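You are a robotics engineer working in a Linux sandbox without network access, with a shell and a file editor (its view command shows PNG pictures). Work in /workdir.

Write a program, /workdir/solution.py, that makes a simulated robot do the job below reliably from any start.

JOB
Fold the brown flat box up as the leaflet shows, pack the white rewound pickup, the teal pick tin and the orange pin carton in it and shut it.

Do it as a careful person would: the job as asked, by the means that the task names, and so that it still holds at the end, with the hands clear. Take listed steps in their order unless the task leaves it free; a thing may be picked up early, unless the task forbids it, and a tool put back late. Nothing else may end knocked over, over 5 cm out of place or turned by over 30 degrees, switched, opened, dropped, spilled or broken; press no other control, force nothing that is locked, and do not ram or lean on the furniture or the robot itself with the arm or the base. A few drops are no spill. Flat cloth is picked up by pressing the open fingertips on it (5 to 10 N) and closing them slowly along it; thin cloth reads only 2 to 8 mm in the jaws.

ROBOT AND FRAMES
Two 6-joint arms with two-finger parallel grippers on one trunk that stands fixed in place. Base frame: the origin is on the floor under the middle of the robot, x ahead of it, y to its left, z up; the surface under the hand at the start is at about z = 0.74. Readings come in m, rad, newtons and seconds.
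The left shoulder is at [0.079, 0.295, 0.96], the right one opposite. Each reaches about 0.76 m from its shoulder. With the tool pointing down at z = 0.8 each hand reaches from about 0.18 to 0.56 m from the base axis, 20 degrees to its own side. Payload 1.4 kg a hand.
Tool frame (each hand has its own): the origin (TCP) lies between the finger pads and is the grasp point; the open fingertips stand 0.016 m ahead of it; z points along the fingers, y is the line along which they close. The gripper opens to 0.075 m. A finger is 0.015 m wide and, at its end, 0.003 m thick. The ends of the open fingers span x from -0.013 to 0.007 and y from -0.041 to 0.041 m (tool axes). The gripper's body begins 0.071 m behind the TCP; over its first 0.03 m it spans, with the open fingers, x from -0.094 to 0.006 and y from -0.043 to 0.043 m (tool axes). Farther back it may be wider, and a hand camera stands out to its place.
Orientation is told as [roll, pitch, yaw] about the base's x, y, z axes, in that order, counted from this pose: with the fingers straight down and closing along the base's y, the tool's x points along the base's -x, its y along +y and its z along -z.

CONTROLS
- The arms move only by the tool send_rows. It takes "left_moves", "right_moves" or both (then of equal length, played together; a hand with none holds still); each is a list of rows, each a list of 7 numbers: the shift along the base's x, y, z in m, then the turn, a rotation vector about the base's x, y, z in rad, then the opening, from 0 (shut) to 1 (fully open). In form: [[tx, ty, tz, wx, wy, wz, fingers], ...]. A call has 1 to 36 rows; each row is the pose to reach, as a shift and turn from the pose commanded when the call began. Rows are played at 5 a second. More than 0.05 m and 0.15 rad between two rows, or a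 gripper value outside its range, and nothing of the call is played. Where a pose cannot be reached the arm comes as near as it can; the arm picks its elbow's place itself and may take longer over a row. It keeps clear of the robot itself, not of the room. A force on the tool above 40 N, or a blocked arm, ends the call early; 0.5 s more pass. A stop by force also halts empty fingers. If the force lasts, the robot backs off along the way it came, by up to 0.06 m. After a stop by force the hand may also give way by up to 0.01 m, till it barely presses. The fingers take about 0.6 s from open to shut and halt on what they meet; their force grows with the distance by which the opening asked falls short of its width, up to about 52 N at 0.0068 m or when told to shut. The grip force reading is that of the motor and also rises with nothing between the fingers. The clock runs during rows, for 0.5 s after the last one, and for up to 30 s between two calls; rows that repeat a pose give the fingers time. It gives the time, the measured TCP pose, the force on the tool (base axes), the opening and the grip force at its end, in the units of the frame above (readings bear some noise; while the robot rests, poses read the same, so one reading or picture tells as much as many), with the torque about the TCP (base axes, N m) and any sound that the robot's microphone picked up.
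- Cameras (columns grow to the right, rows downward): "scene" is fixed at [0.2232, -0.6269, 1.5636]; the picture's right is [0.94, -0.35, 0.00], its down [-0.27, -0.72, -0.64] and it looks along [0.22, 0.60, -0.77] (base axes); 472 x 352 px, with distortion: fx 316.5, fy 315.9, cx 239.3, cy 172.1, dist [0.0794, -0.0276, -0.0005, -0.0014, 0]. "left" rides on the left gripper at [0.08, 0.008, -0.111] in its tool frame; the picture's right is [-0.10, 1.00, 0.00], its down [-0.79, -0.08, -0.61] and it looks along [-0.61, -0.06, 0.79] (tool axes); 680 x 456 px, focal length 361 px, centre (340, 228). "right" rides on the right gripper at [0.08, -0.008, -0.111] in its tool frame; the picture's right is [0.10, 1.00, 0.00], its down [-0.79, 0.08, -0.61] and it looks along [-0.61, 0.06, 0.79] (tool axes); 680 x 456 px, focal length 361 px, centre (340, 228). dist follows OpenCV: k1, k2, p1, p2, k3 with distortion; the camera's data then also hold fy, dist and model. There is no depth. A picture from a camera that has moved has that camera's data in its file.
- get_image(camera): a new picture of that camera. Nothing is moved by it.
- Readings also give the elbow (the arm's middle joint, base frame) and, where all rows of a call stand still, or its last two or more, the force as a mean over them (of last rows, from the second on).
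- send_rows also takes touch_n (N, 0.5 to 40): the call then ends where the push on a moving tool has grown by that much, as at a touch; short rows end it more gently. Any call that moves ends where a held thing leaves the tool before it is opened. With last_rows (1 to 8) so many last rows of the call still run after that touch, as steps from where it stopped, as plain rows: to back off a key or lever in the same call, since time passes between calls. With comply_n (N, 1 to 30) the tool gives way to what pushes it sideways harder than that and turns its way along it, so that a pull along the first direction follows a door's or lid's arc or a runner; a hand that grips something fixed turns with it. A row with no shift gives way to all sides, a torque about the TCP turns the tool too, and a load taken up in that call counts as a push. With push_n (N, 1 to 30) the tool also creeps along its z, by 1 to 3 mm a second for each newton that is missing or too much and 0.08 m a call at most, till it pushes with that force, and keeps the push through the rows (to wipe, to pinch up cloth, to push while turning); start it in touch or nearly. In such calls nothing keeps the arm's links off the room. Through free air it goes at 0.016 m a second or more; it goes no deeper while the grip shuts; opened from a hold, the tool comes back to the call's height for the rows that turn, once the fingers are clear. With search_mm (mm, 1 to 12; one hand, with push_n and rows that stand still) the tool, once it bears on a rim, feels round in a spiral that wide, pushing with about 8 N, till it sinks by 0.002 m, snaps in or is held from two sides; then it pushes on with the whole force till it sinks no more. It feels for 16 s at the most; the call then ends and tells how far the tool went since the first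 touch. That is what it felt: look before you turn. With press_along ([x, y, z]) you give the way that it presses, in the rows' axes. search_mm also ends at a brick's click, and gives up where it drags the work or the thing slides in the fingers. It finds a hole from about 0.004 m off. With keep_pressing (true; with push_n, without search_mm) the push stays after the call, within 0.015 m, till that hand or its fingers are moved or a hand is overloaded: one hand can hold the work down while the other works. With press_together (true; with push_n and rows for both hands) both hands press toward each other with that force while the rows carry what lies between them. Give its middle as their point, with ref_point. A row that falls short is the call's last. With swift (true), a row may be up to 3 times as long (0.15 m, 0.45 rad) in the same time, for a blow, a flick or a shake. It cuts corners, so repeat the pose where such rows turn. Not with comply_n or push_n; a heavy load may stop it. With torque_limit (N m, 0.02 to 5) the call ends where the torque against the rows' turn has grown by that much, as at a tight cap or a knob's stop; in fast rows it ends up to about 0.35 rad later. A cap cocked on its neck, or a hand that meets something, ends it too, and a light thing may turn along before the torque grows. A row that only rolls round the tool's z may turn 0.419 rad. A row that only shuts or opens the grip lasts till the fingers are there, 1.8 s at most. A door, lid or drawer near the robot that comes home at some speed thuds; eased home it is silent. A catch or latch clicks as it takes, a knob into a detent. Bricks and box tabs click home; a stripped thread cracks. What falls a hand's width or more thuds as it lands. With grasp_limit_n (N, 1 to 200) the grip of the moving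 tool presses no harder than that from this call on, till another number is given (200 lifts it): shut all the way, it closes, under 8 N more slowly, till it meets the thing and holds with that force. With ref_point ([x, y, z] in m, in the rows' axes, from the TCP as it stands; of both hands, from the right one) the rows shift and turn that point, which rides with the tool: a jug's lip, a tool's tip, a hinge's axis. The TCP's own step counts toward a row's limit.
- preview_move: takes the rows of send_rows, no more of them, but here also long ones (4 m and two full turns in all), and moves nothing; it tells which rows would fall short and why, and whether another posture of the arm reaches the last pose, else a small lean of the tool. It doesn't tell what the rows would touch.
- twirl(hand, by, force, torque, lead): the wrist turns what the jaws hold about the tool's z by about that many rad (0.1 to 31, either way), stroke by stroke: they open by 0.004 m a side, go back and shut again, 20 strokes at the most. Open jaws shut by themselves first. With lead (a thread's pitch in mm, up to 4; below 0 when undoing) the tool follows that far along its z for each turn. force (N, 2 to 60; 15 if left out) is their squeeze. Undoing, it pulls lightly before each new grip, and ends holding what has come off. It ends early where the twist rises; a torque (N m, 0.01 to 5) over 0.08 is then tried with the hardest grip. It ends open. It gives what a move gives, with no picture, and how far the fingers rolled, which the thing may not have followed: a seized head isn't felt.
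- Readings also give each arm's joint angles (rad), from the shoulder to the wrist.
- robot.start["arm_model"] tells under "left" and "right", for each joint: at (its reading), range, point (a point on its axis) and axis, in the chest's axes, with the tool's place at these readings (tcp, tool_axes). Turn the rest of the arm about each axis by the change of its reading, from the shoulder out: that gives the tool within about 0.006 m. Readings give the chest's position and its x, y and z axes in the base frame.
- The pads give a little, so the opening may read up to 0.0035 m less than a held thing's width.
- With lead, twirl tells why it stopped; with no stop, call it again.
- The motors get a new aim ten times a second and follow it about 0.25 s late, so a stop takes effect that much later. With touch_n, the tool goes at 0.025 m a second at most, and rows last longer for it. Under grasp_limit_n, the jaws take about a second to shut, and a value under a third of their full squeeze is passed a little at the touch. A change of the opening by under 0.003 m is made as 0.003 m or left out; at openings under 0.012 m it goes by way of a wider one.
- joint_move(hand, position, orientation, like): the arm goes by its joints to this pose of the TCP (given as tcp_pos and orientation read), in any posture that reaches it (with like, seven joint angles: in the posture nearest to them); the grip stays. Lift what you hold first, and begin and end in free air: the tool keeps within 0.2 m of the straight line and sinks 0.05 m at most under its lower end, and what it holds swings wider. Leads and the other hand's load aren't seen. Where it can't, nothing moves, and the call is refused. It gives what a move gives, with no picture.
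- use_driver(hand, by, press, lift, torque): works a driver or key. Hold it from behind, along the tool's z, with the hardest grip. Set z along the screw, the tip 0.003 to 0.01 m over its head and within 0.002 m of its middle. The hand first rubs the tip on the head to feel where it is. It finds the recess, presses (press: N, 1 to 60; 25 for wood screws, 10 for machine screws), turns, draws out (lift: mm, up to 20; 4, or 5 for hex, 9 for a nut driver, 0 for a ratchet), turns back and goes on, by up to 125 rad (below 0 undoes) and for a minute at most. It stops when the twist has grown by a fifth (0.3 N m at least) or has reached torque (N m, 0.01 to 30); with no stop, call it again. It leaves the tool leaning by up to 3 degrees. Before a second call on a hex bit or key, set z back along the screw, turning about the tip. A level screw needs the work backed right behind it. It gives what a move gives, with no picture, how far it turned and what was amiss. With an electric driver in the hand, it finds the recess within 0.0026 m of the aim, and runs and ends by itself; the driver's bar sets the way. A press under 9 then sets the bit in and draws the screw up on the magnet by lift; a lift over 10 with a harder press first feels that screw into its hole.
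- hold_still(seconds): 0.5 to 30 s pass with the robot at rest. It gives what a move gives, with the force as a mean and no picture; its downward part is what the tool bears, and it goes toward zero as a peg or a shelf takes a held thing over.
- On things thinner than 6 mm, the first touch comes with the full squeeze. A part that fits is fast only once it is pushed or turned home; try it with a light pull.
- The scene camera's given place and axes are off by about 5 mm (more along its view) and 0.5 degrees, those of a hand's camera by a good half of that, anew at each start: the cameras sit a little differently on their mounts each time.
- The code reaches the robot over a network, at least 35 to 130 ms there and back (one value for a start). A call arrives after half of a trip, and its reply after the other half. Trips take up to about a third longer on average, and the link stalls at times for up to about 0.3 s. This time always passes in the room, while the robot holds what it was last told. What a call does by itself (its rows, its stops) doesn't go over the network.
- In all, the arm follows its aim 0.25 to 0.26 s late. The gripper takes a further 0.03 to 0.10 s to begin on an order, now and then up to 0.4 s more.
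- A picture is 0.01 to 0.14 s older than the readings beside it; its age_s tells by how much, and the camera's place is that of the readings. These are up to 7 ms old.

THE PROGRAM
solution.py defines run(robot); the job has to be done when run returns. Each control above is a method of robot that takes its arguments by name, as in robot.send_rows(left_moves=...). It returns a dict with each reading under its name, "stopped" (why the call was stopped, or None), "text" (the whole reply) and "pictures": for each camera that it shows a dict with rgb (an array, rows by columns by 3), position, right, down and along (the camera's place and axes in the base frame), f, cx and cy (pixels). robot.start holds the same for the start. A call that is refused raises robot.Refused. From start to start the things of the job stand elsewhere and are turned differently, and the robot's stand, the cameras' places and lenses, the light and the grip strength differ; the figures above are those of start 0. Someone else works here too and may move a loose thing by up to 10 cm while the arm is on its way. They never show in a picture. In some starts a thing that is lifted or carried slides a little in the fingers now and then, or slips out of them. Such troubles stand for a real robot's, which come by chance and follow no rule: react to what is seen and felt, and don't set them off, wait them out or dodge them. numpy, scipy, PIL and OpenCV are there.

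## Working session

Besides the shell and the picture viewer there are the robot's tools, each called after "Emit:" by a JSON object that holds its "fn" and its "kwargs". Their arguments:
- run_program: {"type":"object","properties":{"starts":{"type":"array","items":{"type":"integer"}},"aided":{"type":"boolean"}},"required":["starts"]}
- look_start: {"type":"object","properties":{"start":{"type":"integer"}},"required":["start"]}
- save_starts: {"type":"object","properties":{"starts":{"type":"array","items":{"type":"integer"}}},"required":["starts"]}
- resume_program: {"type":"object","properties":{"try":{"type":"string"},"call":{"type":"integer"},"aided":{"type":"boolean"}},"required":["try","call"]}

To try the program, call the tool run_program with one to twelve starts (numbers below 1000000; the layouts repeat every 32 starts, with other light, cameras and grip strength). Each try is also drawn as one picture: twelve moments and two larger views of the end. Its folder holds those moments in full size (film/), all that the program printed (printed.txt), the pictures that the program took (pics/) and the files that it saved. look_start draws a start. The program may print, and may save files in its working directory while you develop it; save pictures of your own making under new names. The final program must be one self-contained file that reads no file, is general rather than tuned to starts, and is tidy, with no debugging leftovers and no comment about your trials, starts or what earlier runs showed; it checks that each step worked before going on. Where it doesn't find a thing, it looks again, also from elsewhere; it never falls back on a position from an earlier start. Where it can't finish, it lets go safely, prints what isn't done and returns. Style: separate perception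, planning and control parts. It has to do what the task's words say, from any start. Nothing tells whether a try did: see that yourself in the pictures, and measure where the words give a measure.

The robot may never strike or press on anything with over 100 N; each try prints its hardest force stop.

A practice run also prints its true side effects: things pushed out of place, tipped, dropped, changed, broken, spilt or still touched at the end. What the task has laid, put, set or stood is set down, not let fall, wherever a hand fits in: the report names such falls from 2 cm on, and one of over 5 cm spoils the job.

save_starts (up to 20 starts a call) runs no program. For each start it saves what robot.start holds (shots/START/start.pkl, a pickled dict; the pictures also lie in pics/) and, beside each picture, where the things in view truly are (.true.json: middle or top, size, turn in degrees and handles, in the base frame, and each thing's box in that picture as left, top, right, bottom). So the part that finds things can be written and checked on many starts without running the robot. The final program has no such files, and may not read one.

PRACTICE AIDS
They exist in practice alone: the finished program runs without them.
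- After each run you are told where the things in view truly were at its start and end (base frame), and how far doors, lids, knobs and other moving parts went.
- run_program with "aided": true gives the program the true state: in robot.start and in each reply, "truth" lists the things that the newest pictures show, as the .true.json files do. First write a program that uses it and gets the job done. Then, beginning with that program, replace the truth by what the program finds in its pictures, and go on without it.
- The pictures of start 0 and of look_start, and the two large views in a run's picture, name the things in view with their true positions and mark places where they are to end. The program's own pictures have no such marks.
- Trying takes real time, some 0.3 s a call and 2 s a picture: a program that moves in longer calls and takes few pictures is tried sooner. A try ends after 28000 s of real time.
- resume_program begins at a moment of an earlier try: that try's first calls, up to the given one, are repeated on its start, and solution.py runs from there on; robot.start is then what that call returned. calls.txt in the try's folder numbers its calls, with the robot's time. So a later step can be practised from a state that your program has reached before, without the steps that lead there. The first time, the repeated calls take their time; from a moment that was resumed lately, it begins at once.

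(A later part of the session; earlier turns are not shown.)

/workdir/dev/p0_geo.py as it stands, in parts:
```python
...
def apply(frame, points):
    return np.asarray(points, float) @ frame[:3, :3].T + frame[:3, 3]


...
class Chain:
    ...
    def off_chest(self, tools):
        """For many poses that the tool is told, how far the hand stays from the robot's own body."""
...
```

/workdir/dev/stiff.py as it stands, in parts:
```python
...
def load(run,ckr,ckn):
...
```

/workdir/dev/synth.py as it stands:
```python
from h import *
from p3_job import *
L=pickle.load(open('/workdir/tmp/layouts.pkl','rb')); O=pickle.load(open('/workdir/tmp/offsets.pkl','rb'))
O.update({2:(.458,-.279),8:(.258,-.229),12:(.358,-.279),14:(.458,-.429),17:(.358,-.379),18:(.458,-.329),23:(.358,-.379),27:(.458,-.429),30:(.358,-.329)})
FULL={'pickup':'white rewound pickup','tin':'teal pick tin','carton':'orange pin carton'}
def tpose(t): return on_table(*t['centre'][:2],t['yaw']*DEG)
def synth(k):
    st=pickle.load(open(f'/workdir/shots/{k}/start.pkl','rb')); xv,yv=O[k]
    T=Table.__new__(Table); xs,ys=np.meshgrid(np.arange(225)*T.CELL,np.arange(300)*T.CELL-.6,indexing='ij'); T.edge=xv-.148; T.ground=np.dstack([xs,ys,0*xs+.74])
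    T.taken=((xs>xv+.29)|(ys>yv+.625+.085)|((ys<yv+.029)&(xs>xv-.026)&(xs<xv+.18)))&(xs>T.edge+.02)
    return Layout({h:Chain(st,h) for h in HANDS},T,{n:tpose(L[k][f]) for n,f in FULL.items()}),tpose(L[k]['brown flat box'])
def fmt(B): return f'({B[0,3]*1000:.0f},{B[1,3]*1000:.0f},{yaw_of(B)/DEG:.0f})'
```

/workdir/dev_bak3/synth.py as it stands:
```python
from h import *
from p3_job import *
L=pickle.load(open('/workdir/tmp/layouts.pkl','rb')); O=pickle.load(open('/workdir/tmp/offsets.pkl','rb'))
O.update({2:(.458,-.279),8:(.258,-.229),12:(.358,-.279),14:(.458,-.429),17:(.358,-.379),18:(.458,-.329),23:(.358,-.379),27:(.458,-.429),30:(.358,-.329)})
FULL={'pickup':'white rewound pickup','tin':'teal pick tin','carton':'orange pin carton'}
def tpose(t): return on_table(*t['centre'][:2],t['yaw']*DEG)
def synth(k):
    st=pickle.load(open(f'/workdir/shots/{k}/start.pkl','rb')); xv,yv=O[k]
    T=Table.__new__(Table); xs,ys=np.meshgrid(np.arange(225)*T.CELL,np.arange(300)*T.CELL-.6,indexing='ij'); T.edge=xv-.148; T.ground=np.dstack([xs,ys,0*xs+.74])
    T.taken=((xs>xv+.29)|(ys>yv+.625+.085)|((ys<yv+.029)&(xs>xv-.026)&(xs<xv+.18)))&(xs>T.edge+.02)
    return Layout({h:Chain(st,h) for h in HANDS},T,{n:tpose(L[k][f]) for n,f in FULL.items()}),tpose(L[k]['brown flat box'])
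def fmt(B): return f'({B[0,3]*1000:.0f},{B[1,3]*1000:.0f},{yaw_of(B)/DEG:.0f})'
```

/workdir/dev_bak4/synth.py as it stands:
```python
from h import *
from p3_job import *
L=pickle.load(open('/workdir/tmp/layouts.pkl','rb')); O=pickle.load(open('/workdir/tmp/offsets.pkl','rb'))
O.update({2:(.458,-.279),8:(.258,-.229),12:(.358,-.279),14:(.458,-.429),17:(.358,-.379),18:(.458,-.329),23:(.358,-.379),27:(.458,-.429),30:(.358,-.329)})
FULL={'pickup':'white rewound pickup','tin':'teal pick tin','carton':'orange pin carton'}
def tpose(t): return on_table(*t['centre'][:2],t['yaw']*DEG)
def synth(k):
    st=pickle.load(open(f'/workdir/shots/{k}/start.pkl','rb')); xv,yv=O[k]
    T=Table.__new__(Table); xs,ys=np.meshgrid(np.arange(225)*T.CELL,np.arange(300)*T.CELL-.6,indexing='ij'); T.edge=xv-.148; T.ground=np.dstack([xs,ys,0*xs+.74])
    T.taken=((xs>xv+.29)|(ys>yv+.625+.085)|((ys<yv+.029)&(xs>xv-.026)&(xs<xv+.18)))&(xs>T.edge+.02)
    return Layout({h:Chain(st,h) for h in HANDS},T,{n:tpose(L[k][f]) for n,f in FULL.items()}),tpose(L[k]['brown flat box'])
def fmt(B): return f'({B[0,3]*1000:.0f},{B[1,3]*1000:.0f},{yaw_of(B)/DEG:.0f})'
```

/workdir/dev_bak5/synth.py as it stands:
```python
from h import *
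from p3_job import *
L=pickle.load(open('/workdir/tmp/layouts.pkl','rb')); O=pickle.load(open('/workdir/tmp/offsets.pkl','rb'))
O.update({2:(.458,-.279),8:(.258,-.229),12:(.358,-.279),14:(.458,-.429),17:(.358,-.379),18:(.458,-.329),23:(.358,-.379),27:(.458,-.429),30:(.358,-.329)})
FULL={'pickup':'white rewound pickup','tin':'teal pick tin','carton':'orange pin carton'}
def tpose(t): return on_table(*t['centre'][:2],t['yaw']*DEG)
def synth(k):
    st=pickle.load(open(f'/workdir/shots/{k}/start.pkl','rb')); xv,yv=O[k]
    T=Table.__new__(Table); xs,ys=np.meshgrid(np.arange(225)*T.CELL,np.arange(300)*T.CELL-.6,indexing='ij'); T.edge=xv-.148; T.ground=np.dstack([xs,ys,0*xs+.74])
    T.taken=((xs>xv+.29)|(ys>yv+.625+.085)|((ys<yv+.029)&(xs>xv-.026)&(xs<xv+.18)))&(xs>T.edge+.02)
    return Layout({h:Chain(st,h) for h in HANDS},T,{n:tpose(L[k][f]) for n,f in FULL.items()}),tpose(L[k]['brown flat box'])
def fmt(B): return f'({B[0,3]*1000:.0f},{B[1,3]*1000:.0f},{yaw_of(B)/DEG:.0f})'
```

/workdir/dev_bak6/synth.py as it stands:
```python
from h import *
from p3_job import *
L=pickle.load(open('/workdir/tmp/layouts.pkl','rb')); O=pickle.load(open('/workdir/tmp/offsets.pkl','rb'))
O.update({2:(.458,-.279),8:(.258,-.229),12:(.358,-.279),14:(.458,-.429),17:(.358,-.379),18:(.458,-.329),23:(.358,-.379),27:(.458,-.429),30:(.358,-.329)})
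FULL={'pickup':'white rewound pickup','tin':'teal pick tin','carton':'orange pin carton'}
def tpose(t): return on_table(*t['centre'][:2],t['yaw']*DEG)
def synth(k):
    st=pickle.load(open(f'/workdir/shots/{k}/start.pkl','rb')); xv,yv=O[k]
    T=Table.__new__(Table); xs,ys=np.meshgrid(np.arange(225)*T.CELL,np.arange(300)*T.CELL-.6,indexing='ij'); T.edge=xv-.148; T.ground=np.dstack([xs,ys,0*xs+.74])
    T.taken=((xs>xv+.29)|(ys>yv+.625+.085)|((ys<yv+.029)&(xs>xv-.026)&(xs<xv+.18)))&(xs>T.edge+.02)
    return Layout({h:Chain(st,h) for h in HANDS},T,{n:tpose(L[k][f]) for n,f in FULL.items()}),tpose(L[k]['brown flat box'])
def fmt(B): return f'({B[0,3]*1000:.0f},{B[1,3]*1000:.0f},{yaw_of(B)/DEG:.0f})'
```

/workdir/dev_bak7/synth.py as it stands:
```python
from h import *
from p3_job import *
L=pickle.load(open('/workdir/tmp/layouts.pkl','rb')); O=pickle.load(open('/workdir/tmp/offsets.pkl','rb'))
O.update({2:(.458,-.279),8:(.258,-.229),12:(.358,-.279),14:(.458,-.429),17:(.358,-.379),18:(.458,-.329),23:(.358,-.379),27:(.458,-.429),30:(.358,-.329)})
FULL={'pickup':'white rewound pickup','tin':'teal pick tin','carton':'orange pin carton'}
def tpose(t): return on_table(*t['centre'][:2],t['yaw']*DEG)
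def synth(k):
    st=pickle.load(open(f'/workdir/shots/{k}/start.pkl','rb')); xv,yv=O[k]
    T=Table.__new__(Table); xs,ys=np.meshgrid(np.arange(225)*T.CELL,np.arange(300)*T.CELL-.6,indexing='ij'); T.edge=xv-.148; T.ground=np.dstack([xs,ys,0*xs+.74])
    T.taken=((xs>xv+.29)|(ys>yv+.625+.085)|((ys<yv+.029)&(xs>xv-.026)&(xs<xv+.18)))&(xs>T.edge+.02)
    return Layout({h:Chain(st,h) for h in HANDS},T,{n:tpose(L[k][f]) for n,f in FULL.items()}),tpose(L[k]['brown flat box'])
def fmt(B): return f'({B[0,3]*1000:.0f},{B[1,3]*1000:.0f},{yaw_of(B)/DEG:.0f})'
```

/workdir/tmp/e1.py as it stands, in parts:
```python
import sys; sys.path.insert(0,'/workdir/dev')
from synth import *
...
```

```bash
cd /workdir/dev && cat > ../tmp/ko.py <<'E'
import sys; sys.path.insert(0,'/workdir/dev')
from synth import *
D=sum([pickle.load(open(f'/workdir/runs/092_start{k}/probe.pkl','rb')) for k in (40,41,42)],[])
print(Counter(re.sub(r'[\d.]+','#',w)[:90] for T,w in D))
T=np.array([t for t,w in D if "body" in w]); ch=synth(8)[0].chains['left']
oc=ch.off_chest(T)*1000
print(len(T),'old model at boundary: pct',np.percentile(oc,[0,2,10,25,50,75,90,98,100]))
cam=(T@np.array([.08,0,-.118,1]))[:,:3]; body=(T@np.array([-.044,0,-.078,1]))[:,:3]
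# which term is active
def terms(T):
    cam=(T@np.array([.08,0,-.118,1]))[:,:3]; body=(T@np.array([-.044,0,-.078,1]))[:,:3]; m=[cam[:,0]-.13]
    for p,a,b in ((cam,.043,.1),(body,.065,.125)):
        be=p[:,::2]-(.157,.832); m+=[np.linalg.norm(np.maximum(be,0),axis=-1)+np.minimum(be.max(-1),0)-a,np.linalg.norm(p[:,:2]-ch.points[0,:2],axis=-1)-b]
    return np.array(m).T*1000
M=terms(T); act=M.argmin(1)
for k,n in enumerate(['camx','cambeam','camsh','bodybeam','bodysh']):
    print(n,(act==k).sum(),np.percentile(oc[act==k],[0,10,50,90,100]) if (act==k).any() else '')
i=np.argsort(-oc)[:25]
for k in i: print(round(oc[k]),act[k],'tip',(apply(T[k],TIP)*1000).round(),'x',T[k,:3,0].round(2)*100,'z',T[k,:3,2].round(2)*100,'cam',(cam[k]*1000).round(),'body',(body[k]*1000).round())
pickle.dump(T,open('/workdir/tmp/ko.pkl','wb'))
E
OMP_NUM_THREADS=1 python3 ../tmp/ko.py
```

```text
Counter({"left hand would fall short: row # (row #: the arm would meet the robot's body; short by # ": 279, '': 44, 'left hand would fall short: row #, # (row #: joint # at its end (# is at the shoulder); sh': 4, 'left hand would fall short: row # (row #: joint # at its end (# is at the shoulder); short': 3})
279 old model at boundary: pct [-37.7 -31.3 -20.  -11.9  -4.7   1.1   7.2  20.6  39.4]
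camx 67 [-37.7 -30.4 -14.3   3.1  39.4]
cambeam 54 [-25.  -13.6  -6.    2.    9.4]
camsh 18 [-26.7 -21.5 -13.9   8.4  17.9]
bodybeam 134 [-15.5  -9.8  -0.6   8.6  26. ]
bodysh 6 [-17.3 -16.5 -10.3  17.2  17.6]
39 0 tip [167.  37. 820.] x [-85.  -4.  52.] z [-52.  -2. -86.] cam [169.  36. 975.] body [255.  40. 877.]
26 3 tip [165. 131. 820.] x [-57. -61.  55.] z [-51. -26. -82.] cam [189. 119. 973.] body [239. 184. 872.]
26 0 tip [167.   6. 820.] x [-79. -50.  35.] z [-38.  -5. -92.] cam [156. -26. 972.] body [238.  34. 891.]
25 3 tip [177.  90. 820.] x [ -9.  98. -18.] z [  7. -17. -98.] cam [160. 190. 938.] body [174.  61. 920.]
22 3 tip [182. 247. 820.] x [ 68.  72. -13.] z [-27.   7. -96.] cam [271. 294. 938.] body [176. 208. 917.]
21 3 tip [164.  92. 785.] x [-77. -58.  26.] z [-43.  18. -89.] cam [161.  22. 924.] body [239. 101. 857.]
20 0 tip [168. 174. 820.] x [-91.  12.  40.] z [-40.  -3. -92.] cam [150. 187. 974.] body [247. 172. 888.]
19 0 tip [168. 230. 820.] x [-90. -25.  36.] z [-38.   3. -92.] cam [149. 207. 972.] body [245. 239. 890.]
18 2 tip [174. 173. 820.] x [  5.  97. -23.] z [  1. -23. -97.] cam [176. 280. 932.] body [170. 151. 922.]
18 4 tip [186. 257. 820.] x [51. 86. -1.] z [-11.   6. -99.] cam [242. 317. 952.] body [173. 213. 914.]
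17 4 tip [190. 249. 820.] x [52. 85. -0.] z [  -3.    1. -100.] cam [234. 314. 954.] body [169. 209. 914.]
16 3 tip [298. -16. 740.] x [14. 94. 32.] z [ 57.  19. -80.] cam [232.  33. 872.] body [238. -76. 800.]
14 0 tip [184.  25. 820.] x [-15.  99.  -2.] z [ 21.   2. -98.] cam [144. 101. 950.] body [171. -21. 913.]
13 3 tip [164. 239. 785.] x [-71. -53.  47.] z [-40. -25. -88.] cam [162. 231. 940.] body [233. 287. 847.]
12 3 tip [270.  88. 820.] x [77. 53. 36.] z [ 31.  17. -93.] cam [288. 107. 973.] body [206.  47. 892.]
12 3 tip [164. 207. 785.] x [-24. -95. -19.] z [-53.  29. -80.] cam [216.  93. 877.] body [225. 223. 868.]
12 2 tip [166. 203. 820.] x [-50.  83.  23.] z [-26.  11. -96.] cam [162. 254. 967.] body [214. 155. 900.]
11 3 tip [248. 239. 820.] x [85. 45. 27.] z [  9.  38. -92.] cam [302. 223. 965.] body [200. 182. 894.]
11 3 tip [264. 156. 820.] x [80. 46. 40.] z [ 16.  47. -87.] cam [305. 129. 967.] body [213.  91. 883.]
11 3 tip [276.  79. 820.] x [83. 54. 11.] z [ 38. -42. -82.] cam [291. 178. 938.] body [202.  94. 892.]
10 0 tip [202. -42. 820.] x [ -7.  89. -46.] z [ 42. -39. -82.] cam [140.  80. 894.] body [166. -46. 918.]
10 3 tip [262. 121. 785.] x [51. 86.  7.] z [ 21.  -4. -98.] cam [274. 194. 922.] body [219.  86. 874.]
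9 1 tip [182.  28. 820.] x [ 11.  79. -60.] z [  8. -61. -79.] cam [181. 172. 879.] body [170.  49. 922.]
9 3 tip [252. 181. 820.] x [63. 66. 41.] z [ 17.  40. -90.] cam [279. 179. 973.] body [207. 114. 886.]
9 3 tip [144. 159. 750.] x [-69.  53.  49.] z [-59.  -2. -81.] cam [168. 203. 897.] body [231. 137. 804.]
```

```bash
cd /workdir; ls; wc -l dev/p*.py; cat tmp/ko.py
```

```text
dev
dev_bak1
dev_bak2
dev_bak3
dev_bak4
dev_bak5
dev_bak6
dev_bak7
pics
runs
shots
solution.py
start0
tmp
   283 dev/p0_geo.py
   448 dev/p1_vis.py
   313 dev/p2_ctl.py
   689 dev/p3_job.py
   744 dev/p4_run.py
    16 dev/plot.py
  2493 total
import sys; sys.path.insert(0,'/workdir/dev')
from synth import *
D=sum([pickle.load(open(f'/workdir/runs/092_start{k}/probe.pkl','rb')) for k in (40,41,42)],[])
print(Counter(re.sub(r'[\d.]+','#',w)[:90] for T,w in D))
T=np.array([t for t,w in D if "body" in w]); ch=synth(8)[0].chains['left']
oc=ch.off_chest(T)*1000
print(len(T),'old model at boundary: pct',np.percentile(oc,[0,2,10,25,50,75,90,98,100]))
cam=(T@np.array([.08,0,-.118,1]))[:,:3]; body=(T@np.array([-.044,0,-.078,1]))[:,:3]
# which term is active
def terms(T):
    cam=(T@np.array([.08,0,-.118,1]))[:,:3]; body=(T@np.array([-.044,0,-.078,1]))[:,:3]; m=[cam[:,0]-.13]
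    for p,a,b in ((cam,.043,.1),(body,.065,.125)):
        be=p[:,::2]-(.157,.832); m+=[np.linalg.norm(np.maximum(be,0),axis=-1)+np.minimum(be.max(-1),0)-a,np.linalg.norm(p[:,:2]-ch.points[0,:2],axis=-1)-b]
    return np.array(m).T*1000
M=terms(T); act=M.argmin(1)
for k,n in enumerate(['camx','cambeam','camsh','bodybeam','bodysh']):
    print(n,(act==k).sum(),np.percentile(oc[act==k],[0,10,50,90,100]) if (act==k).any() else '')
i=np.argsort(-oc)[:25]
for k in i: print(round(oc[k]),act[k],'tip',(apply(T[k],TIP)*1000).round(),'x',T[k,:3,0].round(2)*100,'z',T[k,:3,2].round(2)*100,'cam',(cam[k]*1000).round(),'body',(body[k]*1000).round())
pickle.dump(T,open('/workdir/tmp/ko.pkl','wb'))
```

```bash
cd /workdir; cat dev/p0_geo.py
```

```text
"""Folds a flat mailer box, packs three small things in it and shuts it."""
import re
from collections import defaultdict
from functools import lru_cache
from itertools import product

import cv2
import numpy as np
from scipy.ndimage import distance_transform_edt, gaussian_filter1d, map_coordinates
from scipy.optimize import least_squares
from scipy.spatial import cKDTree
from scipy.spatial.transform import Rotation

# ============================================================================
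# Geometry: poses, the box, the hand and the arm
# ============================================================================

MM = 0.001
DEG = np.pi / 180
TABLE_Z = 0.74
CARD = 3 * MM
X, Y, Z = np.eye(3)
TOOL_DOWN = np.diag([-1.0, 1.0, -1.0])
HANDS = ("left", "right")


def turn(vector):
    """The matrix of a rotation vector."""
    return cv2.Rodrigues(np.asarray(vector, float).reshape(3, 1))[0]


def turn_vector(matrix):
    return Rotation.from_matrix(matrix).as_rotvec()


def pose(position=(0, 0, 0), rotation=None):
    result = np.eye(4)
    result[:3, 3] = position
    if rotation is not None:
        result[:3, :3] = rotation
    return result


def inverse(frame):
    return pose(-frame[:3, :3].T @ frame[:3, 3], frame[:3, :3].T)


def apply(frame, points):
    return np.asarray(points, float) @ frame[:3, :3].T + frame[:3, 3]


def about(point, vector):
    """The motion that turns by a rotation vector about a point."""
    rotation = turn(vector)
    return pose(np.asarray(point) - rotation @ point, rotation)


def blend(first, second, share):
    swing = turn_vector(second[:3, :3] @ first[:3, :3].T)
    return pose(first[:3, 3] + share * (second[:3, 3] - first[:3, 3]), turn(share * swing) @ first[:3, :3])


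def on_table(x, y, yaw):
    return pose((x, y, TABLE_Z), turn(yaw * Z))


def yaw_of(frame):
    return np.arctan2(frame[1, 0], frame[0, 0])


def wrap(angle, period=2 * np.pi):
    return (angle + period / 2) % period - period / 2


def unit(vector):
    return vector / np.linalg.norm(vector, axis=-1, keepdims=True)


def dot(first, second):
    return np.sum(first * second, -1)


class Panel:
    """One stiff piece of the blank, in the flat blank's frame (mm).

    The frame lies on the table under the middle of the box's floor: x runs to
    the right along the long walls and y toward the lid.
    """

    def __init__(self, parent, hinge, axis, outline, creases):
        self.parent = parent
        self.hinge = np.array([*hinge, 1.5]) * MM
        self.axis = np.array(axis, float)
        self.outline = np.array(outline, float) * MM
        self.creases = creases


def make_panels():
    def both_halves(half):
        return half + [(-x, y) for x, y in half[::-1]]

    panels = {
        "floor": Panel(None, (0, 0), X, both_halves([(96.5, -56.6), (96.5, 56.6)]), (0, 1, 2, 3)),
        "front": Panel("floor", (0, -56.6), -X, both_halves([(98, -99.7), (98, -56.6)]), (1, 3)),
        "top": Panel("front", (0, -99.7), -X, both_halves([(94, -106.5), (94.3, -99.7)]), (1, 3)),
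        "inner": Panel("top", (0, -106.5), -X, both_halves(
            [(36, -147.7), (38, -150.7), (69, -150.7), (71, -147.7), (91, -147.7), (94, -106.5)]), (5,)),
        "back": Panel("floor", (0, 56.6), X, both_halves([(96.5, 56.6), (96.5, 99.8)]), (1, 3)),
        "lid": Panel("back", (0, 99.8), X, both_halves([(92, 99.8), (92, 202.6)]), (0, 1, 2, 3)),
        "flap": Panel("lid", (0, 202.6), X, both_halves([(88, 202.6), (76, 238.2)]), (3,)),
    }
    for name, s in (("right", 1), ("left", -1)):
        def sided(outline, s=s):
            return [(s * x, y) for x, y in outline]

        panels[name + " side"] = Panel("floor", (s * 96.5, 0), -s * Y, sided(
            [(96.5, -53), (139.9, -53), (139.9, 53), (96.5, 53)]), (0, 2, 3))
        panels[name + " front ear"] = Panel(name + " side", (0, -53), -X, sided(
            [(100, -53), (100, -109.1), (128.1, -109.1), (138, -89.4), (138, -53)]), (4,))
        panels[name + " back ear"] = Panel(name + " side", (0, 53), X, sided(
            [(99.6, 53), (99.6, 104.1), (128.1, 104.1), (138, 84.1), (138, 53)]), (4,))
        panels[name + " wing"] = Panel("lid", (s * 92, 0), -s * Y, sided(
            [(92, 107.9), (100.5, 109.6), (109.7, 116.1), (119.1, 129.2), (127.5, 145.4), (127.5, 183.1),
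             (92, 196.8)]), (6,))
    return panels


PANELS = make_panels()
SLOTS = [np.array([(s * 35, -52.5), (s * 72, -52.5), (s * 72, -47.1), (s * 35, -47.1)]) * MM for s in (1, -1)]


def panel_frames(angles):
    """For each panel, the motion from its place in the flat blank to its folded place."""
    frames = {}
    for name, panel in PANELS.items():
        fold = about(panel.hinge, panel.axis * angles.get(name, 0.0))
        frames[name] = frames[panel.parent] @ fold if panel.parent else fold
    return frames


class Item:
    """A thing to pack, as a prism (mm): its outline, and the heights between which it shows its colour."""

    def __init__(self, length, width, rounding, coloured):
        angles = np.arange(0.5, 24) * np.pi / 12
        rim = np.c_[np.cos(angles), np.sin(angles)]
        self.length, self.width, self.rounding = length, width, rounding
        self.outline = (np.sign(rim) * [length / 2 - rounding, width / 2 - rounding] + rounding * rim) * MM
        self.coloured = np.concatenate([np.c_[self.outline, np.full(24, height * MM)] for height in coloured])

    def surface(self):
        points = block((-self.length / 2, -self.width / 2, 0), (self.length / 2, self.width / 2, 17), 4)
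        return points[self.distance(points) < 0.5 * MM]

    def distance(self, points):
        """From its outline, for points in its own frame."""
        beyond = np.abs(points[..., :2]) - (np.array([self.length, self.width]) / 2 - self.rounding) * MM
        return np.linalg.norm(np.maximum(beyond, 0), axis=-1) + np.minimum(beyond.max(-1), 0) - self.rounding * MM


ITEMS = {"pickup": Item(70, 18, 9, (13, 16)), "tin": Item(48, 48, 24, (10, 16)), "carton": Item(50, 34, 0, (0, 17))}


def finger_edges(width=0.0):
    """Points along the long edges of both fingers, in the tool's frame."""
    z = np.arange(16.0, -50.0, -1.0)
    slanted = np.interp(z, [-50, -45, -35, -20, 0, 16], [-98, -75, -52, -36, -17, -4])
    thickness = np.interp(z, [-60, -30, -10, 0, 16], [27, 14, 7, 5, 2.5])
    return np.concatenate([np.c_[x, side * (y * MM + width / 2) / MM, z] * MM for side in (-1, 1)
                           for x in (slanted, 0 * z + 7) for y in (0 * z, thickness)])


def block(low, high, spacing):
    """Points all over the faces of a block (mm)."""
    axes = [np.linspace(a, b, max(2, int((b - a) / spacing) + 1)) for a, b in zip(low, high)]
    points = np.stack(np.meshgrid(*axes), -1).reshape(-1, 3)
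    return points[((points == low) | (points == high)).any(1)] * MM


GRIPPER_BODY = block((-94, -55, -101), (6, 55, -71), 10)
WRIST_AND_CAMERA = np.r_[block((-74, -30, -260), (-14, 30, -101), 12), block((-14, -15, -150), (80, 15, -125), 12),
                         apply(pose((0.08, 0, -0.111), turn(-0.66 * Y)), block((-21, -29, -23), (21, 29, 3), 8))]


def hand_points(width):
    """Points all over a hand, in the tool's frame."""
    half = width / MM / 2 + 27
    return np.r_[finger_edges(width)[::3], block((-98, -half, -71), (7, half, -50), 10), GRIPPER_BODY, WRIST_AND_CAMERA]


def within(outline, points):
    """Which points lie inside a convex outline."""
    hull = cv2.convexHull(np.float32(outline / MM))[:, 0] * MM
    sides, offsets = np.roll(hull, -1, 0) - hull, points[:, None, :2] - hull
    return (sides[:, 0] * offsets[..., 1] - sides[:, 1] * offsets[..., 0] >= 0).all(1)


def over_floor(box, point):
    return bool(within(PANELS["floor"].outline, apply(inverse(box), [point]))[0])


def outer_gap(name, frame, points):
    """The least distance of the points over a panel from its outer face."""
    local = apply(inverse(frame), points)
    over = within(PANELS[name].outline, local)
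    return -local[over, 2].max() if over.any() else np.inf


class Chain:
    """Forward and inverse kinematics of one arm, as its motors reckon them."""

    JOINTS = [0, 1, 3, 4, 5, 6]
    BEAM_CORNER = (0.157, 0.832)

    def __init__(self, start, hand):
        model = start["arm_model"][hand]
        chest = np.array(start["chest position"])
        self.home = np.array(model["at"])[self.JOINTS]
        self.limits = np.array(model["range"])[self.JOINTS]
        self.points = np.array(model["point"])[self.JOINTS] + chest
        self.axes = unit(np.array(model["axis"])[self.JOINTS])
        self.tool = pose(np.array(model["tcp"]) + chest,
                         Rotation.from_matrix(np.array(model["tool_axes"]).T).as_matrix())
        self.drift = np.zeros(3)  # From the told to the true place of a hand that is near the chest.

    def links(self, joints):
        """The tool's pose and a point and the direction of each joint's axis."""
        frame, points, axes = np.eye(4), [], []
        for point, axis, change in zip(self.points, self.axes, joints - self.home):
            points.append(apply(frame, point))
            axes.append(frame[:3, :3] @ axis)
            frame = frame @ about(point, axis * change)
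        return frame @ self.tool, np.array(points), np.array(axes)

    def forward(self, joints):
        return self.links(joints)[0]

    def solve(self, goal, joints):
        """The joint angles nearest to the goal, and by how much they miss it."""
        for _ in range(30):
            tool, points, axes = self.links(joints)
            error = np.r_[goal[:3, 3] - tool[:3, 3], 0.2 * turn_vector(goal[:3, :3] @ tool[:3, :3].T)]
            if np.abs(error).max() < 2e-5:
                break
            jacobian = np.vstack([np.cross(axes, tool[:3, 3] - points).T, 0.2 * axes.T])
            step = np.linalg.solve(jacobian.T @ jacobian + 1e-5 * np.eye(6), jacobian.T @ error)
            joints = np.clip(joints + step * min(1.0, 0.4 / np.abs(step).max()), *self.limits.T)
        return joints, np.linalg.norm(error)

    def margin(self, joints):
        return np.minimum(joints - self.limits[:, 0], self.limits[:, 1] - joints).min()

    def slack(self, tools):
        """For many true poses of the tool, about how far (m) each is from the end of the reach and from the chest."""
        across, fingers, place = tools[..., :3, 0], tools[..., :3, 2], tools[..., :3, 3]
        wrist = place - 0.1663 * fingers - 0.044 * across - [*self.points[0, :2], self.points[1, 2]]
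        outward = unit(wrist * [1, 1, 0])
        sideways = np.cross(Z, outward)
        link = unit(fingers - dot(fingers, sideways)[..., None] * sideways)
        span = wrist - 0.074 * link - 0.02 * outward
        length = np.linalg.norm(span, axis=-1)
        forearm = np.arctan2(dot(span, outward), span[..., 2]) + 0.24 + np.arccos(
            np.clip((length ** 2 - 0.0061) / (0.5044 * length), -1, 1))
        pitch = wrap(np.arctan2(dot(link, outward), link[..., 2]) - forearm)
        roll = np.arccos(np.clip(dot(across, np.cross(sideways, link)), -1, 1))
        return np.min([0.51 - length, 0.15 * (1.5 - np.abs(pitch)), 0.15 * (2.0 - roll),
                       self.off_chest(pose(-self.drift) @ tools)], 0)

    def off_chest(self, tools):
        """For many poses that the tool is told, how far the hand stays from the robot's own body."""
        across, fingers, place = tools[..., :3, 0], tools[..., :3, 2], tools[..., :3, 3]
        camera, body = place + 0.08 * across - 0.118 * fingers, place - 0.044 * across - 0.078 * fingers
        margins = [camera[..., 0] - 0.13]
        for point, from_beam, from_shoulder in ((camera, 0.043, 0.1), (body, 0.065, 0.125)):
            beyond = point[..., ::2] - self.BEAM_CORNER
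            margins += [np.linalg.norm(np.maximum(beyond, 0), axis=-1) + np.minimum(beyond.max(-1), 0) - from_beam,
                        np.linalg.norm(point[..., :2] - self.points[0, :2], axis=-1) - from_shoulder]
        return np.min(margins, 0)

    def way_off_chest(self, tool):
        """The least shift that keeps the hand off the robot's body."""
        gap, *nearby = self.off_chest(np.array([pose(shift) @ tool for shift in (0 * X, MM * X, MM * Y, MM * Z)]))
        return max(4 * MM - gap, 0) * unit(np.array(nearby) - gap)
```

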